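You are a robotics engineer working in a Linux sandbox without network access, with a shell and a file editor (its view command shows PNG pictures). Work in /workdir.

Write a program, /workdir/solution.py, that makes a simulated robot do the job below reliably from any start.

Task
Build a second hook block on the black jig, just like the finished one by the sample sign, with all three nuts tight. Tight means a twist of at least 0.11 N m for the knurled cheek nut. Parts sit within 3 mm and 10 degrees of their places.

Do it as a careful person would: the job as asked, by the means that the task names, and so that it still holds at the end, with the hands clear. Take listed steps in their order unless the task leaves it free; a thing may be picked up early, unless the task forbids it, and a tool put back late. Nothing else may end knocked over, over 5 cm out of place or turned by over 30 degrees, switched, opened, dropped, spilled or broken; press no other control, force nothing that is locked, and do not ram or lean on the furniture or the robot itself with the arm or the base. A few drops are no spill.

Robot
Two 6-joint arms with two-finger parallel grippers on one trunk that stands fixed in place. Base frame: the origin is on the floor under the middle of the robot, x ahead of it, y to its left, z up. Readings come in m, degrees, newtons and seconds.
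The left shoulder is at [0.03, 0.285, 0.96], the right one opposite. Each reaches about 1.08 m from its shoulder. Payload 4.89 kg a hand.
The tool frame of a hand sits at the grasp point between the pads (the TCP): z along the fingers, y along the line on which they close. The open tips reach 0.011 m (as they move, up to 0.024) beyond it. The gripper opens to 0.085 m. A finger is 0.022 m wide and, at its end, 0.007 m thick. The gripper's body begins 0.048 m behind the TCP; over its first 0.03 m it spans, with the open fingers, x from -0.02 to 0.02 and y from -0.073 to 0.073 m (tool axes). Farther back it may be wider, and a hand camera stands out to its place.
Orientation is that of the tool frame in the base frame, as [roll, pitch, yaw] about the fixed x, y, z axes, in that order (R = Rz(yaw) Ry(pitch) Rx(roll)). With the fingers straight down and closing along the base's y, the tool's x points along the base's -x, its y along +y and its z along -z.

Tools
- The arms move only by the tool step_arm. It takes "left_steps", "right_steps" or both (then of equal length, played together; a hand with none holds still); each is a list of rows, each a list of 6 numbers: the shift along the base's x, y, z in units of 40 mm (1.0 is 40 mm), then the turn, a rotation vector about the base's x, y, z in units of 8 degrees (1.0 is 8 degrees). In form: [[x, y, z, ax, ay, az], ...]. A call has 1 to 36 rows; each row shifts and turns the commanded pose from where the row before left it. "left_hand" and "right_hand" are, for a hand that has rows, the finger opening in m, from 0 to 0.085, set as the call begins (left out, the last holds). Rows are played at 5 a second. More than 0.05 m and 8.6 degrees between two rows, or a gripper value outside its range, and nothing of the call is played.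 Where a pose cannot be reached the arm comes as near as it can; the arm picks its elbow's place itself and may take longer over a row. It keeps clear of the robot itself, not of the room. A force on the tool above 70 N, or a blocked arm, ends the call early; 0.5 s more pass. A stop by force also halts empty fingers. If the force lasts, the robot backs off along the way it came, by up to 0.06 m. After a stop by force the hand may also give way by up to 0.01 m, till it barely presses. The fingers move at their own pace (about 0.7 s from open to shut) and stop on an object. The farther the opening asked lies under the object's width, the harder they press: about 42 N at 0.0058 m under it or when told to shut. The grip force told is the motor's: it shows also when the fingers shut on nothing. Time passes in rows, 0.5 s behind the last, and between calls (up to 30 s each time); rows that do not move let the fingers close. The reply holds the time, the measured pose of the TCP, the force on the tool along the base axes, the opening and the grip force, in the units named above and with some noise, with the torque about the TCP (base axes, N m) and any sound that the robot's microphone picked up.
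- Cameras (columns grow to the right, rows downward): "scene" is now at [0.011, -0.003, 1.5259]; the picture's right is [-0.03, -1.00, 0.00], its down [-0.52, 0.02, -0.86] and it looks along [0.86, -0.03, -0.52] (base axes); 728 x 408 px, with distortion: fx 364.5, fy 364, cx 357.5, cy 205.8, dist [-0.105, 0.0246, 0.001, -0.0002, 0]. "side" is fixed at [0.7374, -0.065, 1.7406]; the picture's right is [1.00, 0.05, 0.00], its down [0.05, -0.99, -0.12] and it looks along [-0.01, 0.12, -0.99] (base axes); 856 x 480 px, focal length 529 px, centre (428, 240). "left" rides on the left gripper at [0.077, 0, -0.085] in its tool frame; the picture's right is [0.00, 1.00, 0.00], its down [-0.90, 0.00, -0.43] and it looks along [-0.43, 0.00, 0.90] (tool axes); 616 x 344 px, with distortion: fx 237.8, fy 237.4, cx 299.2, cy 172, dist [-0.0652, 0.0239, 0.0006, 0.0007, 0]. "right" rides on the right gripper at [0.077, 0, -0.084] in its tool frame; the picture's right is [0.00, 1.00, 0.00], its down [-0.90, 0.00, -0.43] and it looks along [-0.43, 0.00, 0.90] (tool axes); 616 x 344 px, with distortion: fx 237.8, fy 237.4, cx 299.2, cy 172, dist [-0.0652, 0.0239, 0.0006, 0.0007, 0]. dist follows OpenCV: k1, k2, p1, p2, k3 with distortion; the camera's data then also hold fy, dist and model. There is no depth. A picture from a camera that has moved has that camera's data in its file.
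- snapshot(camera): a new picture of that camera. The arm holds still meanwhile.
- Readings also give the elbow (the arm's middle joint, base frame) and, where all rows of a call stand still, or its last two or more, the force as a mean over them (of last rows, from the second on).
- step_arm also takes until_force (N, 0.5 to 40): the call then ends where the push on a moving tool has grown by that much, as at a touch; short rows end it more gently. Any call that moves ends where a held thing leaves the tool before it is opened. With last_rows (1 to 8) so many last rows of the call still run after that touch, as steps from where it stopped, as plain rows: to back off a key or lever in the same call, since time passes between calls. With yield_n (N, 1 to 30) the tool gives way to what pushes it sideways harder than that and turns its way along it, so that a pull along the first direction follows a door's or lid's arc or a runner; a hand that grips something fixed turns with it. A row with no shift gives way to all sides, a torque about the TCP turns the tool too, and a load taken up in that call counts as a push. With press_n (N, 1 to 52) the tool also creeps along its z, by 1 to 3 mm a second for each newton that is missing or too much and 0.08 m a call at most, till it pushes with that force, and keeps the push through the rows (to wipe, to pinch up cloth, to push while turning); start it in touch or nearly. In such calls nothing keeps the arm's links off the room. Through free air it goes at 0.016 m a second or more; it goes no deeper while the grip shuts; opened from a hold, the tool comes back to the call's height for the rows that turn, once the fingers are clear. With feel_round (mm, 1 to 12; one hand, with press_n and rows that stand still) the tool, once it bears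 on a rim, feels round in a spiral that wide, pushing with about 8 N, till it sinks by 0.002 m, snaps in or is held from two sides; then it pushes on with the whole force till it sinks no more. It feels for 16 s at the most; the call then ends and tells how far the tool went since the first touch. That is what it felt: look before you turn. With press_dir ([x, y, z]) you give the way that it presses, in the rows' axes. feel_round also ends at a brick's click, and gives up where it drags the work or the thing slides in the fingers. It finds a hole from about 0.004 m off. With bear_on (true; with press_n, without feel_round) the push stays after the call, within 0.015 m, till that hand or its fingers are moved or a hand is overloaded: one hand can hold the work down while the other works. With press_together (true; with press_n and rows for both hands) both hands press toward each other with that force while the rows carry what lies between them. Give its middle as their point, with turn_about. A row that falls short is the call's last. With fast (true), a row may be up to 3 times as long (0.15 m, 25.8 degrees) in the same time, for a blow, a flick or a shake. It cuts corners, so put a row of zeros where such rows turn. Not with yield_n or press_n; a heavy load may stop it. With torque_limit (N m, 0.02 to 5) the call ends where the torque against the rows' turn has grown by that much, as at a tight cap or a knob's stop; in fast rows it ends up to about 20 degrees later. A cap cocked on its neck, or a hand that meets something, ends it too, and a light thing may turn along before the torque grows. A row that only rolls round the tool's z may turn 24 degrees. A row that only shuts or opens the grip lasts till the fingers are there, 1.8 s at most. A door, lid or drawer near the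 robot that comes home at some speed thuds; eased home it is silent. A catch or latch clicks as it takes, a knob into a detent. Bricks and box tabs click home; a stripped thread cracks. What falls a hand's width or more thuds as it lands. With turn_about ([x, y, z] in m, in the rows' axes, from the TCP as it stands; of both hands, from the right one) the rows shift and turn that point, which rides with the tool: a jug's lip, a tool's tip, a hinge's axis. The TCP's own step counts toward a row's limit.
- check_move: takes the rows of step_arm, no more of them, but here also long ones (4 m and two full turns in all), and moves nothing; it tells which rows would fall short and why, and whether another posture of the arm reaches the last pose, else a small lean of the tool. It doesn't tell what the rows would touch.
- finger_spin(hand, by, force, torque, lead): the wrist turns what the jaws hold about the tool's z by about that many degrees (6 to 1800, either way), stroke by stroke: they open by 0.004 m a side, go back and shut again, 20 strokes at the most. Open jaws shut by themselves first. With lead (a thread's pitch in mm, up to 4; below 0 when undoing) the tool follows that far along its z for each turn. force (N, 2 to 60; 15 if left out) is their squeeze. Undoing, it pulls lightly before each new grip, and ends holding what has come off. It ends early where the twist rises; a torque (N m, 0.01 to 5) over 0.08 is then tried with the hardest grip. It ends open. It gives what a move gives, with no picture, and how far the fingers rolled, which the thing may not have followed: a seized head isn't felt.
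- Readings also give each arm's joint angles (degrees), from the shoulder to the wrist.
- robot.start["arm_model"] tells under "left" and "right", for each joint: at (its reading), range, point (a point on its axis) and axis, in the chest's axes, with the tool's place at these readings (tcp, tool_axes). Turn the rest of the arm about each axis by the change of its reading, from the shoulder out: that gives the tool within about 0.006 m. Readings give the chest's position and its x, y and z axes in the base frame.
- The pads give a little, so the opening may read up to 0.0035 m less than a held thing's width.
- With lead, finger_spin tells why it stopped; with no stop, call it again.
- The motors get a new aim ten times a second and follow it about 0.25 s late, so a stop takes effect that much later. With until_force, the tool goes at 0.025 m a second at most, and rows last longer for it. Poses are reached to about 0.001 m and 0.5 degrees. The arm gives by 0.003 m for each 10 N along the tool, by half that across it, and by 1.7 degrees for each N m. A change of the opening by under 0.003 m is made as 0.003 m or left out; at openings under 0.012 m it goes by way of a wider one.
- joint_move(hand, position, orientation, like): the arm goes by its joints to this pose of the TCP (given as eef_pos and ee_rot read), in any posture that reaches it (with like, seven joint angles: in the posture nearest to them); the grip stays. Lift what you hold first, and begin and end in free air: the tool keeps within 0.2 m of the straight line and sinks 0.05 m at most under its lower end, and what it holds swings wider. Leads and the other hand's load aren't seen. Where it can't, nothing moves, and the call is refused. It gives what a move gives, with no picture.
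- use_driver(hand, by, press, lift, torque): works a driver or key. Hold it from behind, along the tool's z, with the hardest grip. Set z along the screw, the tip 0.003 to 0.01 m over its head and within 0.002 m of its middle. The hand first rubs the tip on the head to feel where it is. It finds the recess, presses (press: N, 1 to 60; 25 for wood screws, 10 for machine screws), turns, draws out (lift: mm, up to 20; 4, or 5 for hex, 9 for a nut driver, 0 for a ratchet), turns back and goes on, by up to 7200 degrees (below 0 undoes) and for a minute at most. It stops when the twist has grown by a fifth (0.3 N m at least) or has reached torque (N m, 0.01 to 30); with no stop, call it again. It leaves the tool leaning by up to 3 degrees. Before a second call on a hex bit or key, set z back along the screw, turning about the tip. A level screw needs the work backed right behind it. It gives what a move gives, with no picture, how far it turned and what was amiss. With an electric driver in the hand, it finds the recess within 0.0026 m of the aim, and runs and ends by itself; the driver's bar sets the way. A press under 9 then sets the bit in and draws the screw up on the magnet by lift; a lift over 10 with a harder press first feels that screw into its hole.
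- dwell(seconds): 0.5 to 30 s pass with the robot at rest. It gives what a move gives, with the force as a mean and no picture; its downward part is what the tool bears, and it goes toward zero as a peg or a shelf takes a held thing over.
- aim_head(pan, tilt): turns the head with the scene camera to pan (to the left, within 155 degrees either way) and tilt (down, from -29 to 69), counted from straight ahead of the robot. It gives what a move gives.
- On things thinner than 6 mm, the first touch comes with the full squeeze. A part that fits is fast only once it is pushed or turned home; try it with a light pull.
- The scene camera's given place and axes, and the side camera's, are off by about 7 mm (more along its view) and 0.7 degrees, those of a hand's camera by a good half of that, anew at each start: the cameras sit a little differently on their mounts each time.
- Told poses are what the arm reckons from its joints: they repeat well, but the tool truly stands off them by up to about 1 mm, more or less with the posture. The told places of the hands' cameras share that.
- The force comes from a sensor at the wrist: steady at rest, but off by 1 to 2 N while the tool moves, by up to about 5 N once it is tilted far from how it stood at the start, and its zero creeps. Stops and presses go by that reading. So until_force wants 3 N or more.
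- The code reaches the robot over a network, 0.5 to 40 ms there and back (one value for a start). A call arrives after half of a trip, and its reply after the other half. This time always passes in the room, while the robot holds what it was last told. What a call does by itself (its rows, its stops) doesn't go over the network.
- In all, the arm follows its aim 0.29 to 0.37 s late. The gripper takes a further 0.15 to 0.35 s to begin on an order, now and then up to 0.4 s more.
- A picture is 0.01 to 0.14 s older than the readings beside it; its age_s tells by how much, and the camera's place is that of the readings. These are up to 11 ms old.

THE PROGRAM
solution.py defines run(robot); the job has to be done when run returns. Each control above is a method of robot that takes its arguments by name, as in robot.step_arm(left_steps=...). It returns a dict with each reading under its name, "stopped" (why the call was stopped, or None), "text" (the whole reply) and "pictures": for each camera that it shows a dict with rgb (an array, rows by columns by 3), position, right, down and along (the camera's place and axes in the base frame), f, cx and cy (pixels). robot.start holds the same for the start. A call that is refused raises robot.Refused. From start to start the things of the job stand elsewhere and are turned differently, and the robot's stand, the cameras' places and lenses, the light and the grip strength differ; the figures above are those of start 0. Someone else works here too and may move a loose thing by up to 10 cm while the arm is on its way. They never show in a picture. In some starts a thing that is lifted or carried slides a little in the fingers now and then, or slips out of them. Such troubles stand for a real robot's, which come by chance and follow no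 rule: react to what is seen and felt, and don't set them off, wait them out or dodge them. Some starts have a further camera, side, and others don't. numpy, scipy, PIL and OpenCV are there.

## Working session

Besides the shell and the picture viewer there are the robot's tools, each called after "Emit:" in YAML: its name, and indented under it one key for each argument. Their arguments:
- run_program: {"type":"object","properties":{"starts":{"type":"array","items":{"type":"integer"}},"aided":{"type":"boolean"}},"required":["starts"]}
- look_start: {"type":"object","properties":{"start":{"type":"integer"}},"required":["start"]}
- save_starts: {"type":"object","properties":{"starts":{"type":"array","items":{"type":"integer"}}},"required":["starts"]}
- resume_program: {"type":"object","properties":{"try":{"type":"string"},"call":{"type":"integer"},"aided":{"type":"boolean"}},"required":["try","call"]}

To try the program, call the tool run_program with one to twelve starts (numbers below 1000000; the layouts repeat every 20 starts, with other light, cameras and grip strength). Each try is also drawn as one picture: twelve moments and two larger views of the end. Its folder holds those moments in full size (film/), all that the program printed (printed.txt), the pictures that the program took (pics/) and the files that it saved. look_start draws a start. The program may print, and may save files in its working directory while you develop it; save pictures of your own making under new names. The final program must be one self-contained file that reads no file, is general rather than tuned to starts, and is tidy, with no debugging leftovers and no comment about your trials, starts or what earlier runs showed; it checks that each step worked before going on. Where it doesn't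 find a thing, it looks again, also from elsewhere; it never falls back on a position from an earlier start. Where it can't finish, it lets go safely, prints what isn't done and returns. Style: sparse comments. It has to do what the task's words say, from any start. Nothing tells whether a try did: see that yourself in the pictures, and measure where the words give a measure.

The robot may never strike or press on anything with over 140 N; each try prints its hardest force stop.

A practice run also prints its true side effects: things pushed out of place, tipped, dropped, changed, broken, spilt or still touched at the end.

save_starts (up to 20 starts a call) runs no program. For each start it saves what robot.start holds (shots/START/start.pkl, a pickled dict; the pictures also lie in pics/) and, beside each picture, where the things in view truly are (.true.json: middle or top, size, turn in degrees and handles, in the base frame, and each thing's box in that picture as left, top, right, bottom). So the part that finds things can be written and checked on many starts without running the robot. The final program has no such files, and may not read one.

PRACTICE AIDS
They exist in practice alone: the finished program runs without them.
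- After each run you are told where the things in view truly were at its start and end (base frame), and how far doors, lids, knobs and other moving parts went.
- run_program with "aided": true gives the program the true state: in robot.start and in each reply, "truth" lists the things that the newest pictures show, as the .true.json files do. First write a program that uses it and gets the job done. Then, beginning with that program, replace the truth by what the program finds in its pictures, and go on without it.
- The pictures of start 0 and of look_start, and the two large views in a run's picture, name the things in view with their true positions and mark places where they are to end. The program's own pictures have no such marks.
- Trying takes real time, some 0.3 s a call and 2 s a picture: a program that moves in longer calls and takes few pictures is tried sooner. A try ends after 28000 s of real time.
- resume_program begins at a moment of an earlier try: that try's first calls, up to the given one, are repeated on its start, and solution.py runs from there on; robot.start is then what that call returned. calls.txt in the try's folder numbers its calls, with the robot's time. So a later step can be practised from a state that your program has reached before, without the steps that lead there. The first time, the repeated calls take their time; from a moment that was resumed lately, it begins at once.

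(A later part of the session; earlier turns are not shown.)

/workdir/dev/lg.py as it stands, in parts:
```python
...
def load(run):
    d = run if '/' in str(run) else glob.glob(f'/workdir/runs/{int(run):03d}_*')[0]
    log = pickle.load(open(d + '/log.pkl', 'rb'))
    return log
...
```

```bash
cd /workdir; cat dev/p4_arm.py; cat dev/p5_plan.py
```

```text
# ---------------------------------------------------------------- moving

ARM_FOOT, WRIST_ASIDE, WRIST_LINK, HAND_LENGTH = np.array([60.0, 420.0, 960.0]), 134.0, 100.0, 242.0
MAX_STRETCH, MAX_ROLL = 809.0, 168.0
STILL = np.zeros(6)
FINE = np.array([40, 40, 40, 16, 16, 16])


def tool_axes(yaw, lean=0.0):
    """Fingers down, the camera on the side of yaw; lean tips the fingers away from that side."""
    upright = np.column_stack([heading(yaw), heading(yaw - 90), -UP])
    return upright @ Rotation.from_euler("y", -lean, degrees=True).as_matrix()


def finger_drop(width, lean):
    """How far the lowest corner of the finger tips is under the TCP."""
    return finger_reach(width) * np.cos(np.radians(lean)) + 12 * abs(np.sin(np.radians(lean)))


def overhang(lean):
    """How far the TCP of a leaning hand stands beside the point that it grips."""
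    return 0.4 * (lean - np.clip(lean, -20, 20))


def corner_offset(lean):
    """How far the TCP of a leaning hand stands beside the lowest edge of its nearly shut fingers."""
    return finger_reach(0) * np.sin(np.radians(lean)) - 11 * np.cos(np.radians(lean)) * np.sign(lean)


def row(shift, before, after):
    turn = Rotation.from_matrix(after @ before.T).as_rotvec(degrees=True)
    return np.r_[shift / 40, turn / 8]


class Arm:
    def __init__(self, rig, name):
        self.rig, self.name = rig, name
        self.side = 1 if name == "left" else -1
        self.foot = ARM_FOOT * (1, self.side, 1)
        self.mount = np.zeros(6)
        self.bench = None  # the bench's height as this arm sees or feels it
        self.sightings = None  # views of the bare jig, and its pose in each

    def reading(self, what):
        return np.array(self.rig.state[f"{self.name}_{what}"], float)

    @property
    def tcp(self):
        return 1000 * self.reading("eef_pos")

    @property
    def axes(self):
        return Rotation.from_euler("xyz", self.reading("ee_rot"), degrees=True).as_matrix()

    @property
    def width(self):
        return 1000 * float(self.reading("width"))

    @property
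    def yaw(self):
        return self.unwound(bearing(self.axes[:, 1]) + 90, self.tcp)

    @property
    def lean(self):
        return np.degrees(np.arcsin(-self.axes[2, 0]))

    @property
    def lowest(self):
        return self.tcp[2] - finger_drop(self.width, self.lean)

    def swing(self, point):
        """The bearing of the arm's plane with its wrist at point."""
        offset = point[:3] - self.foot
        return bearing(offset) + self.side * np.degrees(np.arcsin(WRIST_ASIDE / np.hypot(*offset[:2])))

    def unwound(self, yaw, point):
        middle = self.swing(point) + 180
        return middle + wrap(yaw - middle)

    def posture(self, tcp, yaw, lean=0.0):
        """How far the arm is stretched and its last joint rolled at a pose."""
        axes = tool_axes(yaw, lean)
        wrist = tcp - HAND_LENGTH * axes[:, 2]
        left = heading(self.swing(wrist) + 90)
        link = np.cross(axes[:, 2], left)
        link /= np.linalg.norm(link)
        stretch = np.linalg.norm(wrist - self.foot + self.side * WRIST_ASIDE * left - WRIST_LINK * link)
        return stretch, abs(bearing(-link @ axes))

    def reaches(self, tcp, yaw, lean=0.0, spare=0.0):
        stretch, roll = self.posture(tcp, yaw, lean)
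        return stretch < MAX_STRETCH - spare and roll < MAX_ROLL

    def drawn_in(self, tcp, yaw, lean=0.0):
        """The pose's place, moved toward the arm's foot till it is in reach."""
        inward = -heading(bearing(tcp - self.foot))
        while self.posture(tcp, yaw, lean)[0] > MAX_STRETCH - 8:
            tcp = tcp + 2 * inward
        return tcp

    def play(self, rows, opening=None, **options):
        """Plays rows; tells whether a touch that the options ask for ended them."""
        if opening is not None:
            options[f"{self.name}_hand"] = float(np.clip(opening, 0, 85)) / 1000
        for first in range(0, len(rows), 36):
            steps = [[float(value) for value in step] for step in rows[first:first + 36]]
            stopped = self.rig.call("step_arm", **{f"{self.name}_steps": steps}, **options)["stopped"]
            if stopped and "left the tool" in stopped:
                raise Slipped("a part slipped from the fingers")
            if stopped and "until_force" not in options:
                raise Trouble(stopped)
            if stopped:
                return True
        return False

    def move(self, tcp, yaw=None, lean=None, stride=40.0, **options):
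        """Goes to a pose and rests there; the way is straight unless a turn would leave the arm's reach."""
        first = np.r_[self.tcp, self.yaw, self.lean]
        last = np.r_[tcp, self.unwound(self.yaw if yaw is None else yaw, tcp), self.lean if lean is None else lean]
        way, turn = np.linalg.norm((last - first)[:3]), np.linalg.norm((last - first)[3:])
        detour = 0.075 * turn * max(abs(first[4]), abs(last[4]))
        poses = np.linspace(first, last, int(max((way + detour) / stride, turn / 7.5)) + 2)
        for pose in poses[1:-1] if turn > 15 else ():
            pose[:3] = self.drawn_in(pose[:3], *pose[3:])
        axes = [self.axes] + [tool_axes(*pose[3:]) for pose in poses[1:]]
        rows = list(map(row, np.diff(poses[:, :3], axis=0), axes, axes[1:]))
        if self.play(rows + [STILL] * 2, **options):
            raise Trouble("something is in the hand's way")
        if np.linalg.norm(tcp - self.tcp) > 6:
            raise Trouble("the arm fell short")

    def home_in(self, tcp, yaw, lean):
        """Ends a move with the whole steps of 1 mm and half a degree that the arm can make."""
        for _ in range(3):
            error = row(tcp - self.tcp, self.axes, tool_axes(yaw, lean)) * FINE
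            steps = np.round(error) * (abs(error) > (0.6, 0.6, 1.0, 0.7, 0.7, 0.7))
            if not steps.any():
                return
            self.play([steps / FINE, STILL, STILL])

    def sink(self, depth, force=4.0, stride=2.0):
        """Goes down by depth; tells whether it met something on the way."""
        count = int(depth / stride) + 1
        return self.play([[0, 0, -depth / count / 40, 0, 0, 0]] * count, until_force=force)

    def lift_off(self, height):
        """Ends a press and goes up till the TCP is at least that high."""
        for _ in range(6):
            with suppress(Slipped):
                self.play([np.r_[UP * 8 / 40, 0, 0, 0]] * 2 + [STILL] * 2)
                if self.tcp[2] > height:
                    return
        raise Trouble("the hand does not come free")

    def orbit(self, angle, radius, **options):
        """Screws the hand round an upright axis that is radius behind the TCP."""
        count = int(abs(angle) / (23 if abs(self.lean) < 2 else 8)) + 1
        yaws = self.yaw + angle * np.arange(count + 1) / count
        rows = [np.r_[(radius * (heading(end) - heading(start)) + PITCH * (end - start) / 360 * UP) / 40,
                      0, 0, (end - start) / 8] for start, end in zip(yaws, yaws[1:])]
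        self.play(rows + [STILL] * 2, **options)

    def jaws(self, opening):
        self.play([STILL] * 2, opening)

    def holds(self, kind):
        return abs(self.width - kind.width) < 2.5 and self.reading("grip_force") > 5

    def twist(self, centre, count=1):
        """The torque about the upright through centre with the arm at rest, as a mean of so many readings."""
        readings = []
        for index in range(count):
            if index:
                self.play([STILL])
            lever = (self.tcp - centre) / 1000
            readings.append((self.reading("wrist_torque") + np.cross(lever, self.reading("wrist_force")))[2])
        return np.mean(readings)

    def look(self):
        view = View(self.rig.call("snapshot", camera=self.name)["pictures"][self.name], self.mount)
        view.mask_gripper(self.tcp, self.axes, self.width)
        return view


class Rig:
    def __init__(self, robot):
        self.robot, self.state = robot, dict(robot.start)
        self.left, self.right = Arm(self, "left"), Arm(self, "right")
        self.arms = self.left, self.right

    def call(self, control, **arguments):
        try:
            reply = getattr(self.robot, control)(**arguments)
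        except self.robot.Refused as refusal:
            raise Trouble(str(refusal)) from refusal
        self.state.update(reply)
        return reply


# ---------------------------------------------------------------- planning

Grasp = namedtuple("Grasp", "arm yaw lean")
Plan = namedtuple("Plan", "cost grasp goal")
Stroke = namedtuple("Stroke", "arm lean first last")
FINGER_PLAY = 7.0  # a side, while the fingers go down round a part
LEANS = (0, 8, -8, 16, -16, 24, -24, 32, -32, 40, -40)


def placed_blocks(blocks, pose):
    return [[*point_on(pose, along)[:2], pose[3], length, width, radius, pose[2] + top]
            for along, length, width, radius, top in blocks]


def gaps(points, blocks):
    """The distance from each point to the nearest of the placed blocks."""
    x, y, yaw, length, width, radius, top = np.array(blocks).T
    local = (points[:, :1] - x + 1j * (points[:, 1:2] - y)) * np.exp(-1j * np.radians(yaw))
    aside = np.hypot(np.maximum(abs(local.real) - length, 0), np.maximum(abs(local.imag) - width, 0))
    return np.maximum(aside - radius, points[:, 2:3] - top).min(1)


def room_at(pose, blocks):
    return gaps(np.array([[pose[0], pose[1], 0.0]]), blocks)[0]


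def hand_points(tcp, yaw, lean, opening):
    """Points on the outside of the fingers, the gripper's body and the camera."""
    half, tip = opening / 2, finger_reach(opening)
    finger = [(half, 0), (half + 7.5, 0), (half + 10, 15), (half + 14, 30), (half + 24, 38),
              (min(half + 38, 70), 52), (73, tip + 48), (35, tip + 48), (0, tip + 48)]
    points = [(x * (1 + back / 90), s * y, tip - back)
              for y, back in finger for s in (-1, 1) for x in (-11, -4, 4, 11)]
    points += [(x, y, z) for x, z in ((-42, -80), (55, -70), (80, -68), (105, -78))
               for y in (-28, -14, 0, 14, 28)]
    return tcp + np.array(points) @ tool_axes(yaw, lean).T


def gripping(kind, pose, yaw, lean):
    """Where the TCP is when the fingers have the part between their tips."""
    tips = point_on(pose, kind.handle, up=kind.grip)
    return tips + finger_drop(kind.width, lean) * UP + overhang(lean) * heading(yaw)


def cradling(kind, pose, yaw, lean):
    """Where the TCP is with the fingers round a tipped wheel, whose grip counts from its middle."""
    return pose[:3] - (finger_reach(kind.width) + kind.grip) * tool_axes(yaw, lean)[:, 2]


def hand_cost(arm, kind, tcp, yaw, lean, blocks, lift):
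    """How awkward it is to have the fingers round a part at tcp and to lift them; inf if it can't be done."""
    stretch, roll = arm.posture(tcp + lift * UP, yaw, lean)
    if stretch > MAX_STRETCH or roll > MAX_ROLL:
        return np.inf
    room = gaps(hand_points(tcp, yaw, lean, kind.width + 2 * FINGER_PLAY), blocks).min()
    return roll / 40 + max(0, stretch - 770) / 6 + 2 * max(0, 7 - room) if room >= 0.5 else np.inf


def pose_cost(arm, kind, pose, yaw, lean, blocks, safe_height):
    crossing = max(0, -arm.side * pose[1] - 100)
    tcp = gripping(kind, pose, yaw, lean)
    return hand_cost(arm, kind, tcp, yaw, lean, blocks, safe_height - pose[2]) + crossing / 20


def hand_yaws(kind, pose):
    if kind.is_round:
        return np.arange(0.0, 360.0, 15.0)
    offsets = (0, -20, 20) if kind is HOOK else (0,)
    return [pose[3] + flip + offset for flip in (0, 180) for offset in offsets]


def best_transfer(arms, thing, goals, any_turn, blocks, safe_height):
    """The least awkward way to take the thing to one of the goals, or None."""
    kind, pose, best = thing.kind, thing.pose, Plan(np.inf, None, None)
    for lean in [lean for lean in LEANS if abs(lean) >= 20 or not thing.is_low]:
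        for arm in arms if abs(lean) < best.cost else ():
            picks = sorted((pose_cost(arm, kind, pose, yaw, lean, blocks, safe_height) + thing.penalty(yaw), yaw)
                           for yaw in hand_yaws(kind, pose))
            for (cost, yaw), goal in product(picks[:8], goals):
                for turn in np.arange(-180.0, 180.0, 15.0) if any_turn else [goal[3] - pose[3]]:
                    end = np.r_[goal[:3], pose[3] + turn]
                    total = cost + abs(lean) + abs(arm.unwound(yaw + turn, end) - arm.unwound(yaw, pose)) / 50
                    if total < best.cost:
                        total += pose_cost(arm, kind, end, yaw + turn, lean, blocks, safe_height)
                    if total < best.cost:
                        best = Plan(total, Grasp(arm, yaw, lean), end)
    return best if best.grasp else None


def cradling_cost(arm, kind, stations, yaw, blocks, lift):
    """How awkward it is to hold a tipped wheel at these poses and leans."""
    return sum(hand_cost(arm, kind, cradling(kind, pose, yaw, lean), yaw, lean, blocks, lift) + lean ** 2 / 100
               for pose, lean in stations)


def cheapest(ways):
    """The best of some ways that each begin with their cost, without it; None if none can be done."""
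    cost, *way = min(ways, key=lambda way: way[0])
    return way if np.isfinite(cost) else None


def best_righting(arms, kind, pose, blocks, lift):
    """The grasp across a tipped wheel and the lean from which it falls flat, or None."""
    return cheapest((cradling_cost(arm, kind, [(pose, lean), (pose, lean + turn)], pose[3] + flip, blocks, lift),
                     Grasp(arm, pose[3] + flip, lean), lean + turn)
                    for arm, flip, lean, turn in product(arms, (0, 180), range(-30, 31, 5), (-50, 50))
                    if abs(lean + turn) <= 40 and (pose[4] == 90 or (turn > 0) == (flip > 0)))


def best_retrieval(arms, grips, pose, goal, blocks, lift):
    """The grasp and grip by which a wheel on its rim is taken by its faces and brought to goal, or None."""
    return cheapest((cradling_cost(arm, grip, [(pose, lean), (goal, lean)], pose[3] + side, blocks, lift) + grip.grip,
                     Grasp(arm, pose[3] + side, lean), grip)
                    for arm, grip, side, lean in product(arms, grips, (-90, 90), LEANS[:7]))


def best_stroke(arms, pose, blocks, safe_height):
    """The arm, lean and range of yaw with which a nut at pose is turned best, or None."""
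    strokes = []
    for arm, lean in product(arms, range(0, 41, 5)):
        yaws = around(arm.swing(pose) + 180, 160, 4)
        costs = np.array([pose_cost(arm, NUT, pose, yaw, lean, blocks, safe_height) for yaw in yaws])
        for run in np.split(np.arange(len(yaws)), np.flatnonzero(np.isinf(costs))):
            run = run[np.isfinite(costs[run])]
            if len(run) > 12:
                strokes.append((lean + 600 / len(run) + costs[run].mean() / 4,
                                Stroke(arm, lean, yaws[run[-1]], yaws[run[0]])))
    return min(strokes, key=lambda stroke: stroke[0])[1] if strokes else None
```

```bash
cd /workdir; cat dev/p2_shapes.py; cat dev/rec.py; ls; ls tries 2>/dev/null | tail -20
```

```text
# ---------------------------------------------------------------- shapes

# A row of lines is an edge point, its direction (the solid lies to its left) and the depth
# of the wall under it. A row of drums is an upright cylinder: x, y, radius, foot, top.
Shape = namedtuple("Shape", "lines drums")

HOOK_PIN, MIDDLE_PIN, WIDE_PIN = 52.0, -2.0, -48.0
PINS = (HOOK_PIN, MIDDLE_PIN, WIDE_PIN)
JIG_HEIGHT = 16.0  # from the bench to the back cheek's face, where the jig's pose is taken
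PIN_TIP, STACK, PLATE, REST_HEIGHT = 36.0, 24.0, 2.0, 9.0
BOWL = 36.0  # from the hook's eye to the middle of its bowl
NUT_HEIGHT, PITCH = 10.0, 0.8


def arc(x, y, z, radius, start=0.0, end=360.0, wall=0.0, gap=1.5):
    count = max(8, int(np.radians(abs(end - start)) * radius / gap))
    a = np.radians(start + (np.arange(count) + 0.5) / count * (end - start))
    way, one = np.sign(end - start), np.ones(count)
    return np.column_stack([x + radius * np.cos(a), y + radius * np.sin(a), z * one,
                            -way * np.sin(a), way * np.cos(a), 0 * one, wall * one])


def line(start, end, wall=0.0, gap=2.5):
    start, run = np.array(start, float), np.subtract(end, start)
    count = max(3, int(np.linalg.norm(run) / gap))
    points = start + (np.arange(count)[:, None] + 0.5) / count * run
    return np.column_stack([points, np.tile([*(run / np.linalg.norm(run)), wall], (count, 1))])


def shape(lines, drums=()):
    return Shape(np.vstack(lines), np.array(drums, float).reshape(-1, 5))


def joined(*shapes):
    return shape([s.lines for s in shapes], np.vstack([s.drums for s in shapes]))


def shifted(model, along, up):
    return shape([model.lines + (along, 0, up, 0, 0, 0, 0)], model.drums + (along, 0, 0, up, up))


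def extent(model):
    return np.hypot(*model.lines[:, :2].T).max()


def cheek_lines(z):
    lines = [arc(WIDE_PIN, 0, z, 18.9, 88, 272), arc(HOOK_PIN, 0, z, 14.9, -88, 88),
             line((-47, -18.9, z), (52, -14.9, z)), line((52, 14.9, z), (-47, 18.9, z))]
    return lines + [arc(x, y, z, 2.0) for x in (-25, 19, 32) for y in (-9, 9)]


def sheave(radius):
    return shape([arc(0, 0, 24, 4.4, gap=1), arc(0, 0, 24, 7.8), arc(0, 0, 15.3, radius)],
                 [(0, 0, 8, 15.3, 24), (0, 0, radius, 8.7, 15.3)])


def wheel(bore, *drums):
    """A round part about its middle, made of drums that are given by radius and half height."""
    rims = [arc(0, 0, half, radius, wall=2 * half) for radius, half in drums]
    return shape(rims + [arc(0, 0, drums[0][1], bore)], [(0, 0, radius, -half, half) for radius, half in drums])


SPACER_SHAPE = shape([arc(0, 0, 8, 4.4, gap=1), arc(0, 0, 8, 7.7, wall=7.5)], [(0, 0, 7.7, 0, 8)])
NUT_SHAPE = shape([arc(0, 0, 10, 2.7, gap=0.6), arc(0, 0, 10, 9.5, wall=9)], [(0, 0, 9.5, 0, 10)])
BOWL_SHAPE = shape([arc(BOWL, 0, 8, 14.9, -160, 88, 8), line((37, 10.3, 8), (42.9, 4, 8), 8, 1.5),
                    arc(BOWL, 0, 8, 7.9, 30, -175, 8)])
HOOK_SHAPE = shape([arc(0, 0, 8, 4.4, gap=1), arc(0, 0, 8, 9, 30, 330, 8), BOWL_SHAPE.lines,
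                    line((9, -4, 8), (21, -4, 8), 8, 1.5), line((23, 4, 8), (9, 4, 8), 8, 1.5)])
CHEEK_SHAPE = shape(cheek_lines(PLATE) + [arc(x, 0, PLATE, 2.8) for x in PINS])
SAMPLE_SHAPE = shape(cheek_lines(28) + [arc(x, 0, 38, 9.5) for x in PINS])
THREADS = shape([np.zeros((0, 7))], [(x, 0, 2.5, STACK + PLATE, PIN_TIP - 0.6) for x in PINS])
BACK_CHEEK = joined(shape(cheek_lines(0), [(x, 0, 4, 0, 21) for x in PINS]), THREADS)
CLOSED_BLOCK = joined(shape(cheek_lines(STACK + PLATE)), THREADS)
PEGS = ((-71, 0), (71, 0), (-48, 22.7), (-48, -22.7), (44, 19.1), (44, -19.1))
BASE = shape([arc(x, y, 1.8, 2.8) for x, y in PEGS]
             + [line((-76, -32, -3), (76, -32, -3), 13), line((80, -28, -3), (80, 28, -3), 13),
                line((76, 32, -3), (-76, 32, -3), 13), line((-80, 28, -3), (-80, -28, -3), 13)])
JIG = joined(BASE, BACK_CHEEK)

# width: where the fingers take it. grip: the finger tips' height over its underside.
# blocks: the room it takes (middle along its axis, half length, half width, radius added, height).
# face: points of its own colour. tint: bounds on log(red / green) and log(blue / green) there.
# handle: the grip's place along its axis.
Kind = namedtuple("Kind", "name shape is_round width grip blocks face tint handle", defaults=[0.0])

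TEAL = Kind("teal sheave", sheave(25), True, 50, 2.5, [(0, 0, 0, 25, 16), (0, 0, 0, 8, 24)],
            arc(0, 0, 15.3, 19), ((-4, -0.5), (-0.1, 0.5)))
CREAM = Kind("cream sheave", sheave(15), True, 30, 2.5, [(0, 0, 0, 15, 16), (0, 0, 0, 8, 24)],
             arc(0, 0, 15.3, 12), ((-0.1, -0.5), (0.28, 0.05)))
SPACER = Kind("spacer", SPACER_SHAPE, True, 16, 1.0, [(0, 0, 0, 8, 8)],
              arc(0, 0, 8, 6), ((-0.15, -0.33), (0.2, 0.2)))
HOOK = Kind("hook", HOOK_SHAPE, False, 18, 1.0, [(12, 12, 0, 9, 8), (BOWL, 0, 0, 15, 8)],
            arc(BOWL, 0, 8, 11.4, -160, 40), ((0.4, -1), (4, 0.6)))
CHEEK = Kind("front cheek", CHEEK_SHAPE, False, 35, -4.5, [(0, 49, 0, 19, PLATE)],
             line((-40, 0, PLATE), (40, 0, PLATE)), ((-0.05, 0.02), (0.8, 1)), -3.0)
NUT = Kind("nut", NUT_SHAPE, True, 20, 1.0, [(0, 0, 0, 10, 10)],
           arc(0, 0, 10, 6.2), ((-0.05, -1.6), (0.45, -0.25)))
SAMPLE = Kind("sample", SAMPLE_SHAPE, False, 35, 0,
              [(0, 49, 0, 19, 40), (MIDDLE_PIN, 0, 0, 25, 18), (HOOK_PIN + BOWL, 0, 0, 15, 18)],
              line((-35, 0, 28), (-15, 0, 28)), CHEEK.tint)
SMALL_PARTS = TEAL, HOOK, CREAM, SPACER, NUT

# How a round part may lie after a fall: its shape about its middle, its axis' tilt, its middle's height.
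Lie = namedtuple("Lie", "shape tilt height")
LIES = {TEAL.name: [Lie(wheel(4.4, (8, 12), (25, 3.3)), 90, 25)],
        CREAM.name: [Lie(wheel(4.4, (8, 12), (15, 3.3)), *way) for way in ((51, 13.8), (90, 15))],
        SPACER.name: [Lie(wheel(4.4, (7.8, 4)), 90, 8)], NUT.name: [Lie(wheel(2.7, (9.6, 5)), 90, 10)]}

JIG_BLOCKS = [(0, 80, 32, 0, -3)] + [(x, 0, 0, 4, PIN_TIP) for x in PINS]
REST_BLOCKS = [(-40, 5, 22, 0, 0), (46, 5, 22, 0, 0), (3, 43, 5, 0, -5.5)]

# The build: what goes where along the jig, and at which height over the back cheek.
Seat = namedtuple("Seat", "name kind along height")
SEATS = [Seat("cream sheave", CREAM, WIDE_PIN, 0), Seat("teal sheave", TEAL, MIDDLE_PIN, 0),
         Seat("lower spacer", SPACER, HOOK_PIN, 0), Seat("hook", HOOK, HOOK_PIN, 8),
         Seat("upper spacer", SPACER, HOOK_PIN, 16), Seat("front cheek", CHEEK, 0, STACK),
         Seat("middle nut", NUT, MIDDLE_PIN, STACK + PLATE),
         Seat("wide end nut", NUT, WIDE_PIN, STACK + PLATE),
         Seat("hook end nut", NUT, HOOK_PIN, STACK + PLATE)]
HOOK_SEAT, CHEEK_SEAT, NUT_SEATS = SEATS[3], SEATS[5], SEATS[6:]


def fallen_cheek(tilt, handle):
    """The cheek as it looks with that pitch and roll, to be taken at handle."""
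    axes, lines = attitude(np.r_[0, 0, 0, 0, tilt]), CHEEK_SHAPE.lines
    points, ways = lines[:, :3] @ axes.T, lines[:, 3:6] @ axes.T
    points[:, 2] = np.round(points[:, 2])
    width = np.interp(handle, (-45, 54), (37.8, 29.8))
    return CHEEK._replace(shape=shape([np.column_stack([points, ways, lines[:, 6]])]), handle=handle,
                          width=width * axes[1, 1], grip=CHEEK.grip + handle * axes[2, 0] - width / 2 * abs(axes[2, 1]))



# ---- development recorder
import pickle as _pickle, traceback as _tb, os as _os, time as _time
class _Rec:
    def __init__(s, robot):
        s._r = robot; s.start = robot.start; s.Refused = robot.Refused; s.log = [('start', {}, s._slim(robot.start))]
    def _slim(s, o):
        o = dict(o)
        if o.get('pictures'):
            o['pictures'] = {c: {k: (cv2.imencode('.png', v)[1] if k == 'rgb' else v) for k, v in p.items()} for c, p in o['pictures'].items()}
        return o
    def __getattr__(s, name):
        f = getattr(s._r, name)
        def g(**k):
            o = f(**k); s.log.append((name, k, s._slim(o))); _N[0] = len(s.log) - 1; return o
        return g
_N = [0]
def dbg(*a):
    print(f'[{_N[0]}]', *[np.round(np.float64(x), 2).tolist() if isinstance(x, (np.ndarray, np.floating, float)) else x for x in a], file=open('dbg.txt', 'a'))
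_run = run
def run(robot):
    r = _Rec(robot); t = _time.process_time()
    try:
        _run(r)
    except Exception:
        print(_tb.format_exc())
    _pickle.dump(r.log, open('log.pkl', 'wb')); print('cpu', round(_time.process_time() - t, 1))
dev
pics
runs
shots
solution.py
start0
view
```

```bash
cd /workdir; ls runs | tail -30; ls runs/044*; for d in runs/044*; do echo == $d; grep -h "\] X" $d/dbg.txt $d/*/dbg.txt 2>/dev/null | cut -c1-200; tail -5 $d/printed.txt | cut -c1-200; done; df -h . | tail -1
```

```text
037_start207
037_start211
037_start213
037_start236
037_start247
038_start213
039_start262
040_start213
041_start111
041_start204
041_start206
041_start207
041_start211
041_start217
041_start236
041_start247
041_start262
042_start111
042_start206
042_start207
042_start211
042_start217
042_start236
043_start111
043_start207
043_start217
044_start111
044_start121
044_start207
044_start236
runs/044_start111:
calls.txt
dbg.txt
film
film.png
log.pkl
pics
printed.txt
solution.py

runs/044_start121:
calls.txt
dbg.txt
film
film.png
log.pkl
pics
printed.txt
solution.py

runs/044_start207:
calls.txt
dbg.txt
film
film.png
log.pkl
pics
printed.txt
solution.py

runs/044_start236:
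calls.txt
dbg.txt
film
film.png
log.pkl
pics
printed.txt
solution.py
== runs/044_start111
[210] X hook left lean 0 gap 4.5 d 0 03
[225] X shut 21.4 31.7
[228] X hook free 3-1 5-1 8-1 11-1 d 71 13
[349] X hook spin 0.10 d 30 00
[355] X text stopped in row 3 (left hand): the torque grew by the amount asked; the commanded pose is now the measured one
[366] X hook on 11+-13 14+-0 18-9 d 31 00
[400] X hook bear 21(9,39) 19(7,38) 19(10,39) [-0.4 d106] 23(7,38) 25(10,39) 23(13,42) [-0.6 d169] d 169 00
[443] X wide left lean 0 gap 5.4 d 0 00
[557] X wide spin 0.20 d 1 00
[570] X wide on 11+-11 14+-5 18+-5 d 0 00
[601] X wide bear 12(7,37) 34(10,39) 28(16,41) [0.1 d1] 11(8,37) 29(13,39) 29(14,40) [0.4 d1] d 1 00
[645] X midd left lean 0 gap 5.1 d 0 00
[771] X midd spin 0.15 d 0 00
[784] X midd on 11+-2 14+-5 18+-3 d -1 00
[818] X midd bear 18(8,39) 29(10,39) 37(11,40) [-0.1 d-1] 16(9,39) 31(10,40) 31(12,39) [0.1 d-1] d -1 00
[850] X hook again 11+-10 14+-11 18-12 d 169 00
[883] X hook bear 22(11,39) 21(9,39) 18(12,39) [-0.8 d193] 21(12,38) 20(10,41) 17(9,39) [-0.6 d202] d 202 00
[915] X wide again 11+-11 14+-5 18+-4 d 1 00
[949] X wide bear 14(9,39) 34(14,41) 31(16,41) [-0.0 d1] 13(8,37) 32(12,40) 28(16,40) [0.4 d1] d 1 00
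[979] X midd again 11+-6 14+-6 18+-5 d 0 00
[1013] X midd bear 17(12,39) 30(10,41) 29(8,40) [0.2 d-1] 16(7,39) 29(10,40) 26(17,39) [0.1 d-1] d -1 00
[1034] X midd gap 0.7 d -1 00
[1059] X midd UNDO 8+6@-1 11+9@-1 14--13@-2 18--12@-13 24--7@-24 d -24 00
[1080] X wide gap 0.6 d -1 00
[1105] X wide UNDO 8+10@-1 11+9@-3 14+11@-6 18--8@-18 24--1@-29 d -29 00
[1127] X hook gap -0.2 d 200 00
[1152] X hook UNDO 8+5@201 11+5@201 14+6@201 18+4@201 24--10@200 d 200 00
The hook block is built: 
cpu 58.2
== runs/044_start121
[255] X hook right lean 15 gap 4.3 d 0 03
[261] X text stopped in row 3 (right hand): the torque grew by the amount asked; the commanded pose is now the measured one
[272] X shut 35.5 35.7
[275] X hook free 3+-1 5-1 8-2 11-2 d 59 03
[424] X hook spin 0.19 d 131 02
[437] X hook on 11+-6 14+-13 18+-10 d 131 02
Trying again: the cream sheave has slid in the fingers
Not finished: the arm fell short; wide end nut not fitted; middle nut not fitted; hook end nut not tight
cpu 65.3
== runs/044_start207
[213] X hook left lean 0 gap 4.6 d 0 03
[228] X shut 38.3 38.9
[231] X hook free 3-2 5-5 8-4 11-2 d 72 03
[315] X hook spin 0.18 d 126 02
[321] X text stopped in row 2 (left hand): the torque grew by the amount asked; the commanded pose is now the measured one
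[330] X hook on 11+-4 14+-17 18+-17 d 128 02
Not finished: a part slipped from the fingers; wide end nut not fitted; middle nut not fitted; hook end nut not tight
cpu 44.7
== runs/044_start236
[240] X hook right lean 0 gap 4.6 d 0 12
[256] X shut 19.0 18.4
[259] X hook free 3-2 5-3 8-2 11-3 d 72 12
[380] X hook spin 0.10 d 29 00
[385] X text stopped in row 4 (right hand): the torque grew by the amount asked; the commanded pose is now the measured one
[396] X hook on 11+-4 14-9 18-7 d 30 00
[429] X hook bear 23(10,38) 22(10,41) 25(12,39) [-0.7 d93] 24(9,38) 20(7,40) 24(9,41) [-0.6 d126] d 126 00
[469] X wide left lean 0 gap 5.5 d 0 00
[581] X wide spin 0.15 d 1 00
[595] X wide on 11+-5 14-10 18-8 d 1 00
Trying again: the cream sheave is not where it was seen
Not finished: the arm fell short; middle nut not fitted; hook end nut not tight; wide end nut not tight
cpu 67.7
/dev/vda        252G  4.6G   77G   6% /
```

```bash
cd /workdir; cat > /tmp/tail.py <<'E'
import pickle,sys,numpy as np
np.set_printoptions(precision=1,suppress=True,linewidth=200)
d=sys.argv[1]; a=int(sys.argv[2]); b=int(sys.argv[3]); arm=sys.argv[4]
L=pickle.load(open(f'runs/{d}/log.pkl','rb'))
for i in range(a,min(b,len(L))):
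    n,k,o=L[i]
    if n=='snapshot': print(i,n); continue
    st=k.get(arm+'_steps'); opt={x:(np.round(y,3).tolist()) for x,y in k.items() if 'steps' not in x}
    print(i,len(st or []),np.sum(st,0)*[40,40,40,8,8,8] if st else '',opt,'|',1000*np.array(o[arm+'_eef_pos']),np.array(o[arm+'_ee_rot'])[2],np.array(o[arm+'_wrist_force']),round(1000*o[arm+'_width'],1),o[arm+'_grip_force'],(o['stopped'] or '')[:110])
E
python3 /tmp/tail.py 044_start207 330 352 left; python3 /tmp/tail.py 044_start236 597 625 right;  python3 /tmp/tail.py 044_start121 439 460 right
```

```text
330 snapshot
331 3 [ 0.8 -0.8  0.5 -0.1 -0.2  2.3] {'left_hand': 0.028} | [680.1  72.  848.2] -38.6 [ 0.1 -0.1 -1.5] 28.8 0.0 
332 8 [  0.4  -0.2 -20.5   0.4  -0.    0.3] {'until_force': 5} | [681.   71.8 827.2] -38.1 [-0.6 -0.3 -0.7] 28.8 0.0 
333 6 [ 0.  0. -5.  0.  0.  0.] {'until_force': 3} | [680.9  71.9 825.2] -38.1 [ 0.1 -0.3 -0.2] 28.8 0.3 stopped in row 6 (left hand): the force on the tool changed by as much as was asked; the commanded pose now li
334 2 [0. 0. 0. 0. 0. 0.] {'left_hand': 0.012} | [680.8  71.5 825.9] -38.1 [-0.6  0.5  2.1] 19.6 38.7 
335 4 [  0.    0.   -0.1   0.    0.  -30. ] {'press_n': 40, 'press_dir': [0.003, 0.002, -1.0]} | [681.2  71.3 825.6] -67.9 [-9.   5.2 39. ] 19.6 38.4 
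336 1 [0. 0. 0. 0. 0. 0.] {} | [681.2  71.3 825.6] -68.0 [-8.8  5.3 38.7] 19.6 39.1 
337 1 [0. 0. 0. 0. 0. 0.] {} | [681.3  71.3 825.6] -68.0 [-8.6  5.6 39. ] 19.6 38.9 
338 4 [  0.    0.   -0.1   0.    0.  -30. ] {'press_n': 40, 'press_dir': [0.003, -0.001, -1.0]} | [681.4  71.2 825.5] -97.6 [-10.8   4.6  40.7] 19.6 38.9 
339 1 [0. 0. 0. 0. 0. 0.] {} | [681.4  71.2 825.5] -97.8 [-10.4   4.8  41.2] 19.6 39.0 
340 1 [0. 0. 0. 0. 0. 0.] {} | [681.4  71.2 825.5] -97.8 [-10.3   4.7  39.9] 19.6 38.7 
341 4 [  0.    0.   -0.1   0.    0.  -30. ] {'press_n': 40, 'press_dir': [0.002, 0.002, -1.0]} | [681.   71.2 825.4] -127.5 [-10.5   4.5  40.7] 19.6 38.6 
342 1 [0. 0. 0. 0. 0. 0.] {} | [681.1  71.2 825.4] -127.6 [-10.7   4.5  40.9] 19.6 38.8 
343 1 [0. 0. 0. 0. 0. 0.] {} | [681.1  71.2 825.4] -127.7 [-10.9   4.3  40.6] 19.6 38.8 
344 7 [ 0.  0. 15.  0.  0.  0.] {'left_hand': 0.028} | [681.3  71.4 824.3] -128.3 [-0.8  0.2  6.8] 28.8 0.2 
345 3 [ 0.   0.  21.3  0.3  0.4 -0. ] {} | [681.3  71.8 842.3] -128.3 [-0.1  0.1 -1.5] 28.4 0.1 
346 snapshot
347 14 [-0.8 -0.   5.4 -0.1 -0.1 90. ] {'left_hand': 0.028} | [680.1  71.5 846.5] -38.1 [ 0.7  0.5 -0.7] 28.4 0.0 
348 7 [  0.4   0.3 -18.8  -0.1  -0.1  -0.2] {'until_force': 5} | [680.4  72.2 827.5] -38.2 [ 0.3  0.4 -0.6] 28.4 0.0 
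349 6 [ 0.  0. -5.  0.  0.  0.] {'until_force': 3} | [680.5  72.1 825.1] -38.2 [-0.2  0.6  0. ] 28.4 0.3 stopped in row 6 (left hand): the force on the tool changed by as much as was asked; the commanded pose now li
350 2 [0. 0. 0. 0. 0. 0.] {'left_hand': 0.012} | [680.5  72.1 825.4] -38.2 [0.  0.8 1.5] 19.6 38.9 
351 4 [  0.    0.   -0.1   0.    0.  -30. ] {'press_n': 40, 'press_dir': [-0.001, 0.001, -1.0]} | [680.9  72.3 825. ] -68.0 [-9.1  4.4 38. ] 19.6 38.9 
597 0  {'until_force': 5} | [ 430.6 -380.4 1019.6] -179.9 [-0.1 -0.2 -0.4] 27.6 0.0 
598 0  {'until_force': 3} | [ 430.5 -380.4 1019.6] -179.9 [-0.2 -0.1 -0.2] 27.6 0.2 stopped in row 6 (left hand): the force on the tool changed by as much as was asked; the commanded pose now li
599 0  {'left_hand': 0.012} | [ 430.5 -380.4 1019.6] -179.9 [-0.1  0.  -0.3] 27.6 0.0 
600 0  {'press_n': 40, 'press_dir': [0.0, -0.001, -1.0]} | [ 429.4 -380.2 1020.1] -179.9 [0.  0.1 0. ] 27.6 0.0 
601 0  {} | [ 429.4 -380.2 1020.1] -179.9 [ 0.   0.  -0.2] 27.6 0.1 
602 0  {} | [ 429.4 -380.2 1020.1] -179.9 [ 0.1 -0.1 -0.1] 27.6 0.1 
603 0  {'press_n': 40, 'press_dir': [0.004, -0.001, -1.0]} | [ 429.2 -380.4 1020.1] -179.9 [ 0.2  0.3 -0.2] 27.6 0.1 
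604 0  {} | [ 429.2 -380.4 1020.1] -179.9 [ 0.  -0.1  0. ] 27.6 0.1 
605 0  {} | [ 429.2 -380.4 1020.1] -179.9 [-0.3  0.1  0. ] 27.6 0.1 
606 0  {'press_n': 40, 'press_dir': [0.004, -0.005, -1.0]} | [ 429.  -380.3 1020.2] -179.9 [-0.2 -0.2 -0.1] 27.6 0.0 
607 0  {} | [ 429.  -380.3 1020.2] -179.9 [-0.2  0.1 -0.1] 27.6 0.0 
608 0  {} | [ 429.  -380.3 1020.2] -179.9 [-0.1  0.1  0. ] 27.6 0.0 
609 0  {'left_hand': 0.028} | [ 429.9 -380.3 1019.8] -179.9 [ 0.3  0.1 -0.2] 27.6 0.0 
610 0  {} | [ 430.6 -380.2 1019.6] -179.9 [-0.2  0.1 -0.1] 27.6 0.1 
611 0  {} | [ 430.7 -380.2 1019.6] -179.9 [-0.5 -0.2  0. ] 27.6 0.1 
612 0  {} | [ 430.6 -380.2 1019.6] -179.9 [-0.3  0.  -0.1] 27.6 0.1 
439 8 [  1.1   0.1 -20.1  -0.1   0.   -0.1] {'until_force': 5} | [931.2 -66.5 831.2] -98.1 [-0.2 -0.2  0.4] 28.8 0.0 
440 3 [-1.  0.  0.  0.  0.  0.] {} | [930.1 -67.1 831.3] -98.1 [-0.1 -0.4  0.4] 28.8 0.1 
441 6 [ 0.  0. -5.  0.  0.  0.] {'until_force': 3} | [929.7 -67.2 826.9] -98.1 [-0.8 -0.6  1.3] 28.8 0.6 
442 2 [0. 0. 0. 0. 0. 0.] {'right_hand': 0.012} | [930.2 -67.7 828.6] -98.1 [-1.9 -2.3  5.7] 19.5 35.6 
443 6 [  0.    0.   -0.1   0.    0.  -30. ] {'press_n': 40, 'press_dir': [0.019, 0.129, -0.991]} | [930.9 -67.2 827.8] -127.7 [ -9.2 -10.1  37.9] 19.5 35.9 
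444 6 [  0.    0.   -0.1   0.    0.  -30. ] {'press_n': 40, 'press_dir': [0.084, 0.101, -0.991]} | [930.9 -67.1 827.7] -158.0 [ -9.9 -10.8  37.8] 19.5 35.5 
445 1 [0. 0. 0. 0. 0. 0.] {} | [931.  -67.1 827.7] -158.0 [-10.  -10.7  38. ] 19.5 35.5 
446 1 [0. 0. 0. 0. 0. 0.] {} | [931.  -67.1 827.7] -158.0 [-10.2 -10.8  37.8] 19.5 35.8 
447 6 [  0.    0.   -0.1   0.    0.  -30. ] {'press_n': 40, 'press_dir': [0.125, 0.048, -0.991]} | [931.1 -67.1 827.7] 172.1 [ -9.7 -11.7  38.5] 19.5 36.0 
448 1 [0. 0. 0. 0. 0. 0.] {} | [931.1 -67.1 827.7] 172.1 [ -9.4 -11.4  38.6] 19.5 36.4 
449 1 [0. 0. 0. 0. 0. 0.] {} | [931.1 -67.1 827.7] 172.1 [ -9.6 -11.5  38.6] 19.5 35.8 
450 7 [ 0.  0. 15.  0.  0.  0.] {'right_hand': 0.028} | [931.  -64.5 827.5] 171.9 [-1.4 -1.6 15. ] 27.3 2.1 
451 3 [ 0.   0.  21.3 -0.1  0.   0. ] {} | [931.2 -63.7 839.9] 171.9 [-0.6  0.2  0. ] 26.7 0.1 
452 3 [ 0.   0.   8.5 -0.1  0.   0. ] {} | [931.2 -63.6 847.9] 171.9 [-0.4  0.  -0.5] 26.7 0.1 
453 18 [-501.2 -316.4  172.1    1.    15.     8.1] {} | [ 429.7 -380.7 1020.6] 180.0 [ 0.   0.1 -0.1] 26.7 0.1 
```

```bash
cd /workdir; python3 /tmp/tail.py 044_start207 352 372 left; python3 /tmp/tail.py 044_start236 606 614 left; cat dev/exlog.py dev/exundo2.py; cat dev/cfg.py; cat dev/tight.py
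```

```text
352 1 [0. 0. 0. 0. 0. 0.] {} | [681.   72.3 825. ] -68.1 [-9.4  4.9 39.1] 19.6 38.4 
353 1 [0. 0. 0. 0. 0. 0.] {} | [681.   72.3 825. ] -68.1 [-8.9  4.3 38.7] 19.6 38.7 
354 4 [  0.    0.   -0.1   0.    0.  -30. ] {'press_n': 40, 'press_dir': [0.003, 0.001, -1.0]} | [681.4  71.6 825.3] -97.6 [-8.   4.1 39.6] 20.0 38.8 
355 1 [0. 0. 0. 0. 0. 0.] {} | [681.4  71.6 825.3] -97.8 [-7.9  4.2 39.4] 20.0 39.1 
356 1 [0. 0. 0. 0. 0. 0.] {} | [681.4  71.6 825.3] -97.9 [-7.9  4.  39.6] 20.0 38.9 
357 4 [  0.    0.   -0.1   0.    0.  -30. ] {'press_n': 40, 'press_dir': [0.001, 0.002, -1.0]} | [679.8  69.3 825.2] -128.0 [-11.8  -0.4  41.7] 20.0 39.1 
358 1 [0. 0. 0. 0. 0. 0.] {} | [679.8  69.3 825.2] -128.0 [-11.5  -0.2  41.7] 20.0 38.6 
359 1 [0. 0. 0. 0. 0. 0.] {} | [679.7  69.3 825.2] -128.0 [-11.7  -0.2  41.6] 20.0 38.3 
360 7 [ 0.  0. 15.  0.  0.  0.] {'left_hand': 0.028} | [680.2  70.8 825. ] -128.7 [-4.7 -1.4 11.6] 25.2 4.7 
361 3 [ 0.   0.  20.6 -0.  -0.  -0. ] {} | [681.   71.9 840.3] -128.7 [-1.2  0.2 -2.5] 24.0 0.1 stopped in row 3 (left hand): the held thing left the tool; the commanded pose is now the measured one
362 13 [-251.   308.1  179.7   -0.1   -0.2  -51.3] {} | [ 429.7  380.1 1019.4] -179.9 [-1.  -0.2 -1.4] 28.0 0.0 
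606 4 [  0.    0.   -0.1   0.    0.  -30. ] {'press_n': 40, 'press_dir': [0.004, -0.005, -1.0]} | [782.5 -39.4 826.5] -132.6 [-16.3  -3.8  41.7] 19.7 19.1 
607 1 [0. 0. 0. 0. 0. 0.] {} | [782.5 -39.4 826.5] -132.6 [-16.7  -4.   41.6] 19.7 19.1 
608 1 [0. 0. 0. 0. 0. 0.] {} | [782.5 -39.4 826.5] -132.6 [-16.3  -3.7  41.7] 19.7 18.8 
609 7 [ 0.  0. 15.  0.  0.  0.] {'left_hand': 0.028} | [783.7 -38.4 826.2] -133.0 [-5.2 -5.3 15.2] 25.7 1.1 
610 3 [ 0.   0.  20.7  0.3  0.3  0. ] {} | [785.6 -34.7 839.3] -133.0 [ 1.3 -0.5 -0.3] 27.6 0.0 
611 3 [ 0.   0.   7.3 -0.2 -0.2  0. ] {} | [785.7 -34.8 846.7] -133.0 [ 1.2 -0.3  0.2] 27.6 0.0 
612 17 [-355.7  414.8  173.3   -0.3   -0.   -47. ] {} | [ 430.1  380.  1020.4] -180.0 [ 0.7 -0.5 -0.1] 27.6 0.1 
SPIN = True
def _wrap(name):
    f = getattr(Tightening, name)
    def g(self, *a):
        r = f(self, *a)
        self.arm.look(); T = self.arm.rig.state['truth']
        N = sorted((t for t in T if 'cheek nut' in t['name'] and t['centre'][2] > 0.8), key=lambda t: t['centre'][1])
        dbg('STATE', name, round(float(r), 2), [(round(1000 * t['centre'][1]), round(1000 * t['centre'][2]), int(t['yaw'])) for t in N],
            [(t['name'][:5], round(1000 * t['centre'][2]), t.get('tilt')) for t in T if t['name'] in ('front cheek', 'red hook')], self.arm.rig.state.get('sound', ''))
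        return r
    setattr(Tightening, name, g)
for _n in ('touch', 'spin', 'press'): _wrap(_n)
SPIN = True
_plain = Job.build
def _build(self):
    _plain(self)
    for seat in NUT_SEATS[::-1]:
        pose = self.seat_pose(seat)
        blocks = [b for b in self.blocks() if apart(b, pose) > 1 or b[5] > 12]
        stroke = best_stroke(self.rig.arms, pose, blocks, self.safe_height)
        arm, lean, first, last = stroke
        self.jig[2] = arm.bench + JIG_HEIGHT
        self.see_jig(self.look_down(arm, pose, self.jig[2] + 75, (first + last) / 2, lean, 12, 55))
        pose = self.seat_pose(seat)
        def state():
            for cam in (arm.name, 'scene'):
                self.rig.call('snapshot', camera=cam)
                N = [t for t in self.rig.state['truth'] if 'cheek nut' in t['name'] and apart(1000 * np.array(t['centre']), pose) < 10]
                if N: return N[0]
        tilts = []; nut = state(); y0 = nut['yaw']; centre = pose[:3]
        def delta():
            n = state(); tilts.append(''.join(str(t.get('tilt')) for t in sorted(self.rig.state['truth'], key=lambda t: t['name']) if t['name'] in ('front cheek', 'red hook')))
            return f"{wrap(n['yaw'] - y0):.0f}" if n else '?'
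        work = Tightening(stroke, centre)
        dbg('UNDO', seat.name, arm.name, lean, 'z', str(nut['centre'][2]), 'yaw', str(y0), 'own', self.twists[seat.name], 'gap', work.touch())
        radius = overhang(lean)
        def tw():
            return arm.twist(centre, 3) - np.interp(arm.yaw, work.yaws, work.idle)
        def turn(start, steps):
            tcp = gripping(NUT, np.r_[centre, 0], start, lean) + 1.2 * UP; out = []
            arm.move(arm.tcp + 15 * UP); arm.move(tcp + 20 * UP, start, lean, opening=28); arm.move(tcp, start, lean, stride=4, until_force=5)
            arm.home_in(tcp, start, lean); arm.jaws(12); out.append(f'{arm.reading("grip_force"):.0f}N')
            for s in steps:
                arm.orbit(s, radius); t = tw(); out.append(f'{delta()}:{100 * t:.0f}')
            arm.jaws(28); arm.move(arm.tcp + 20 * UP); dbg('UNDO  ', 'undo' if steps[0] > 0 else 'redo', ' '.join(out), '|', ' '.join(t for i, t in enumerate(tilts) if i == 0 or t != tilts[i - 1])); tilts.clear()
        with suppress(Trouble):
            turn(last + 2, [4] * 8 + [8] * 3)
            turn(first - 2, [-10] * 1 + [-6] * 11)
        self.rise(arm)
Job.build = _build
SPIN = True
import sys,re,glob,json
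import numpy as np
for d in sorted(glob.glob('/workdir/runs/'+sys.argv[1])):
    out=[]; cur=''; sp=[]; pr=[]; tot=0
    def flush():
        global cur,sp,pr,tot
        if sp: cur+=f" S{tot}:{max(sp[-20:])*10:.0f}/{sum(s>0.7 for s in sp)}"
        if pr: cur+=" P"+','.join(f'{p*10:.0f}' for p in pr[-3:])+f'({len(pr)})'
        sp=[];pr=[];tot=0
    for l in open(d+'/dbg.txt'):
        if m:=re.search(r'=== stroke (\w+).* nut (\w+) (\d+)',l): flush(); out.append(cur); cur=f'{m[1][:1]}{m[2][0]}{m[3]}'
        elif m:=re.search(r'nut top (\S+)',l): flush(); cur+=f' g{float(m[1]):.1f}'
        elif m:=re.search(r'\] spin (\S+) (\S+)',l):
            if pr: flush()
            tot+=int(m[1]); sp.append(float(m[2]))
        elif m:=re.search(r'\] press (\S+)',l): pr.append(float(m[1]))
    flush(); out.append(cur); print(d[-8:].strip('_'),' | '.join(out[1:]))
```

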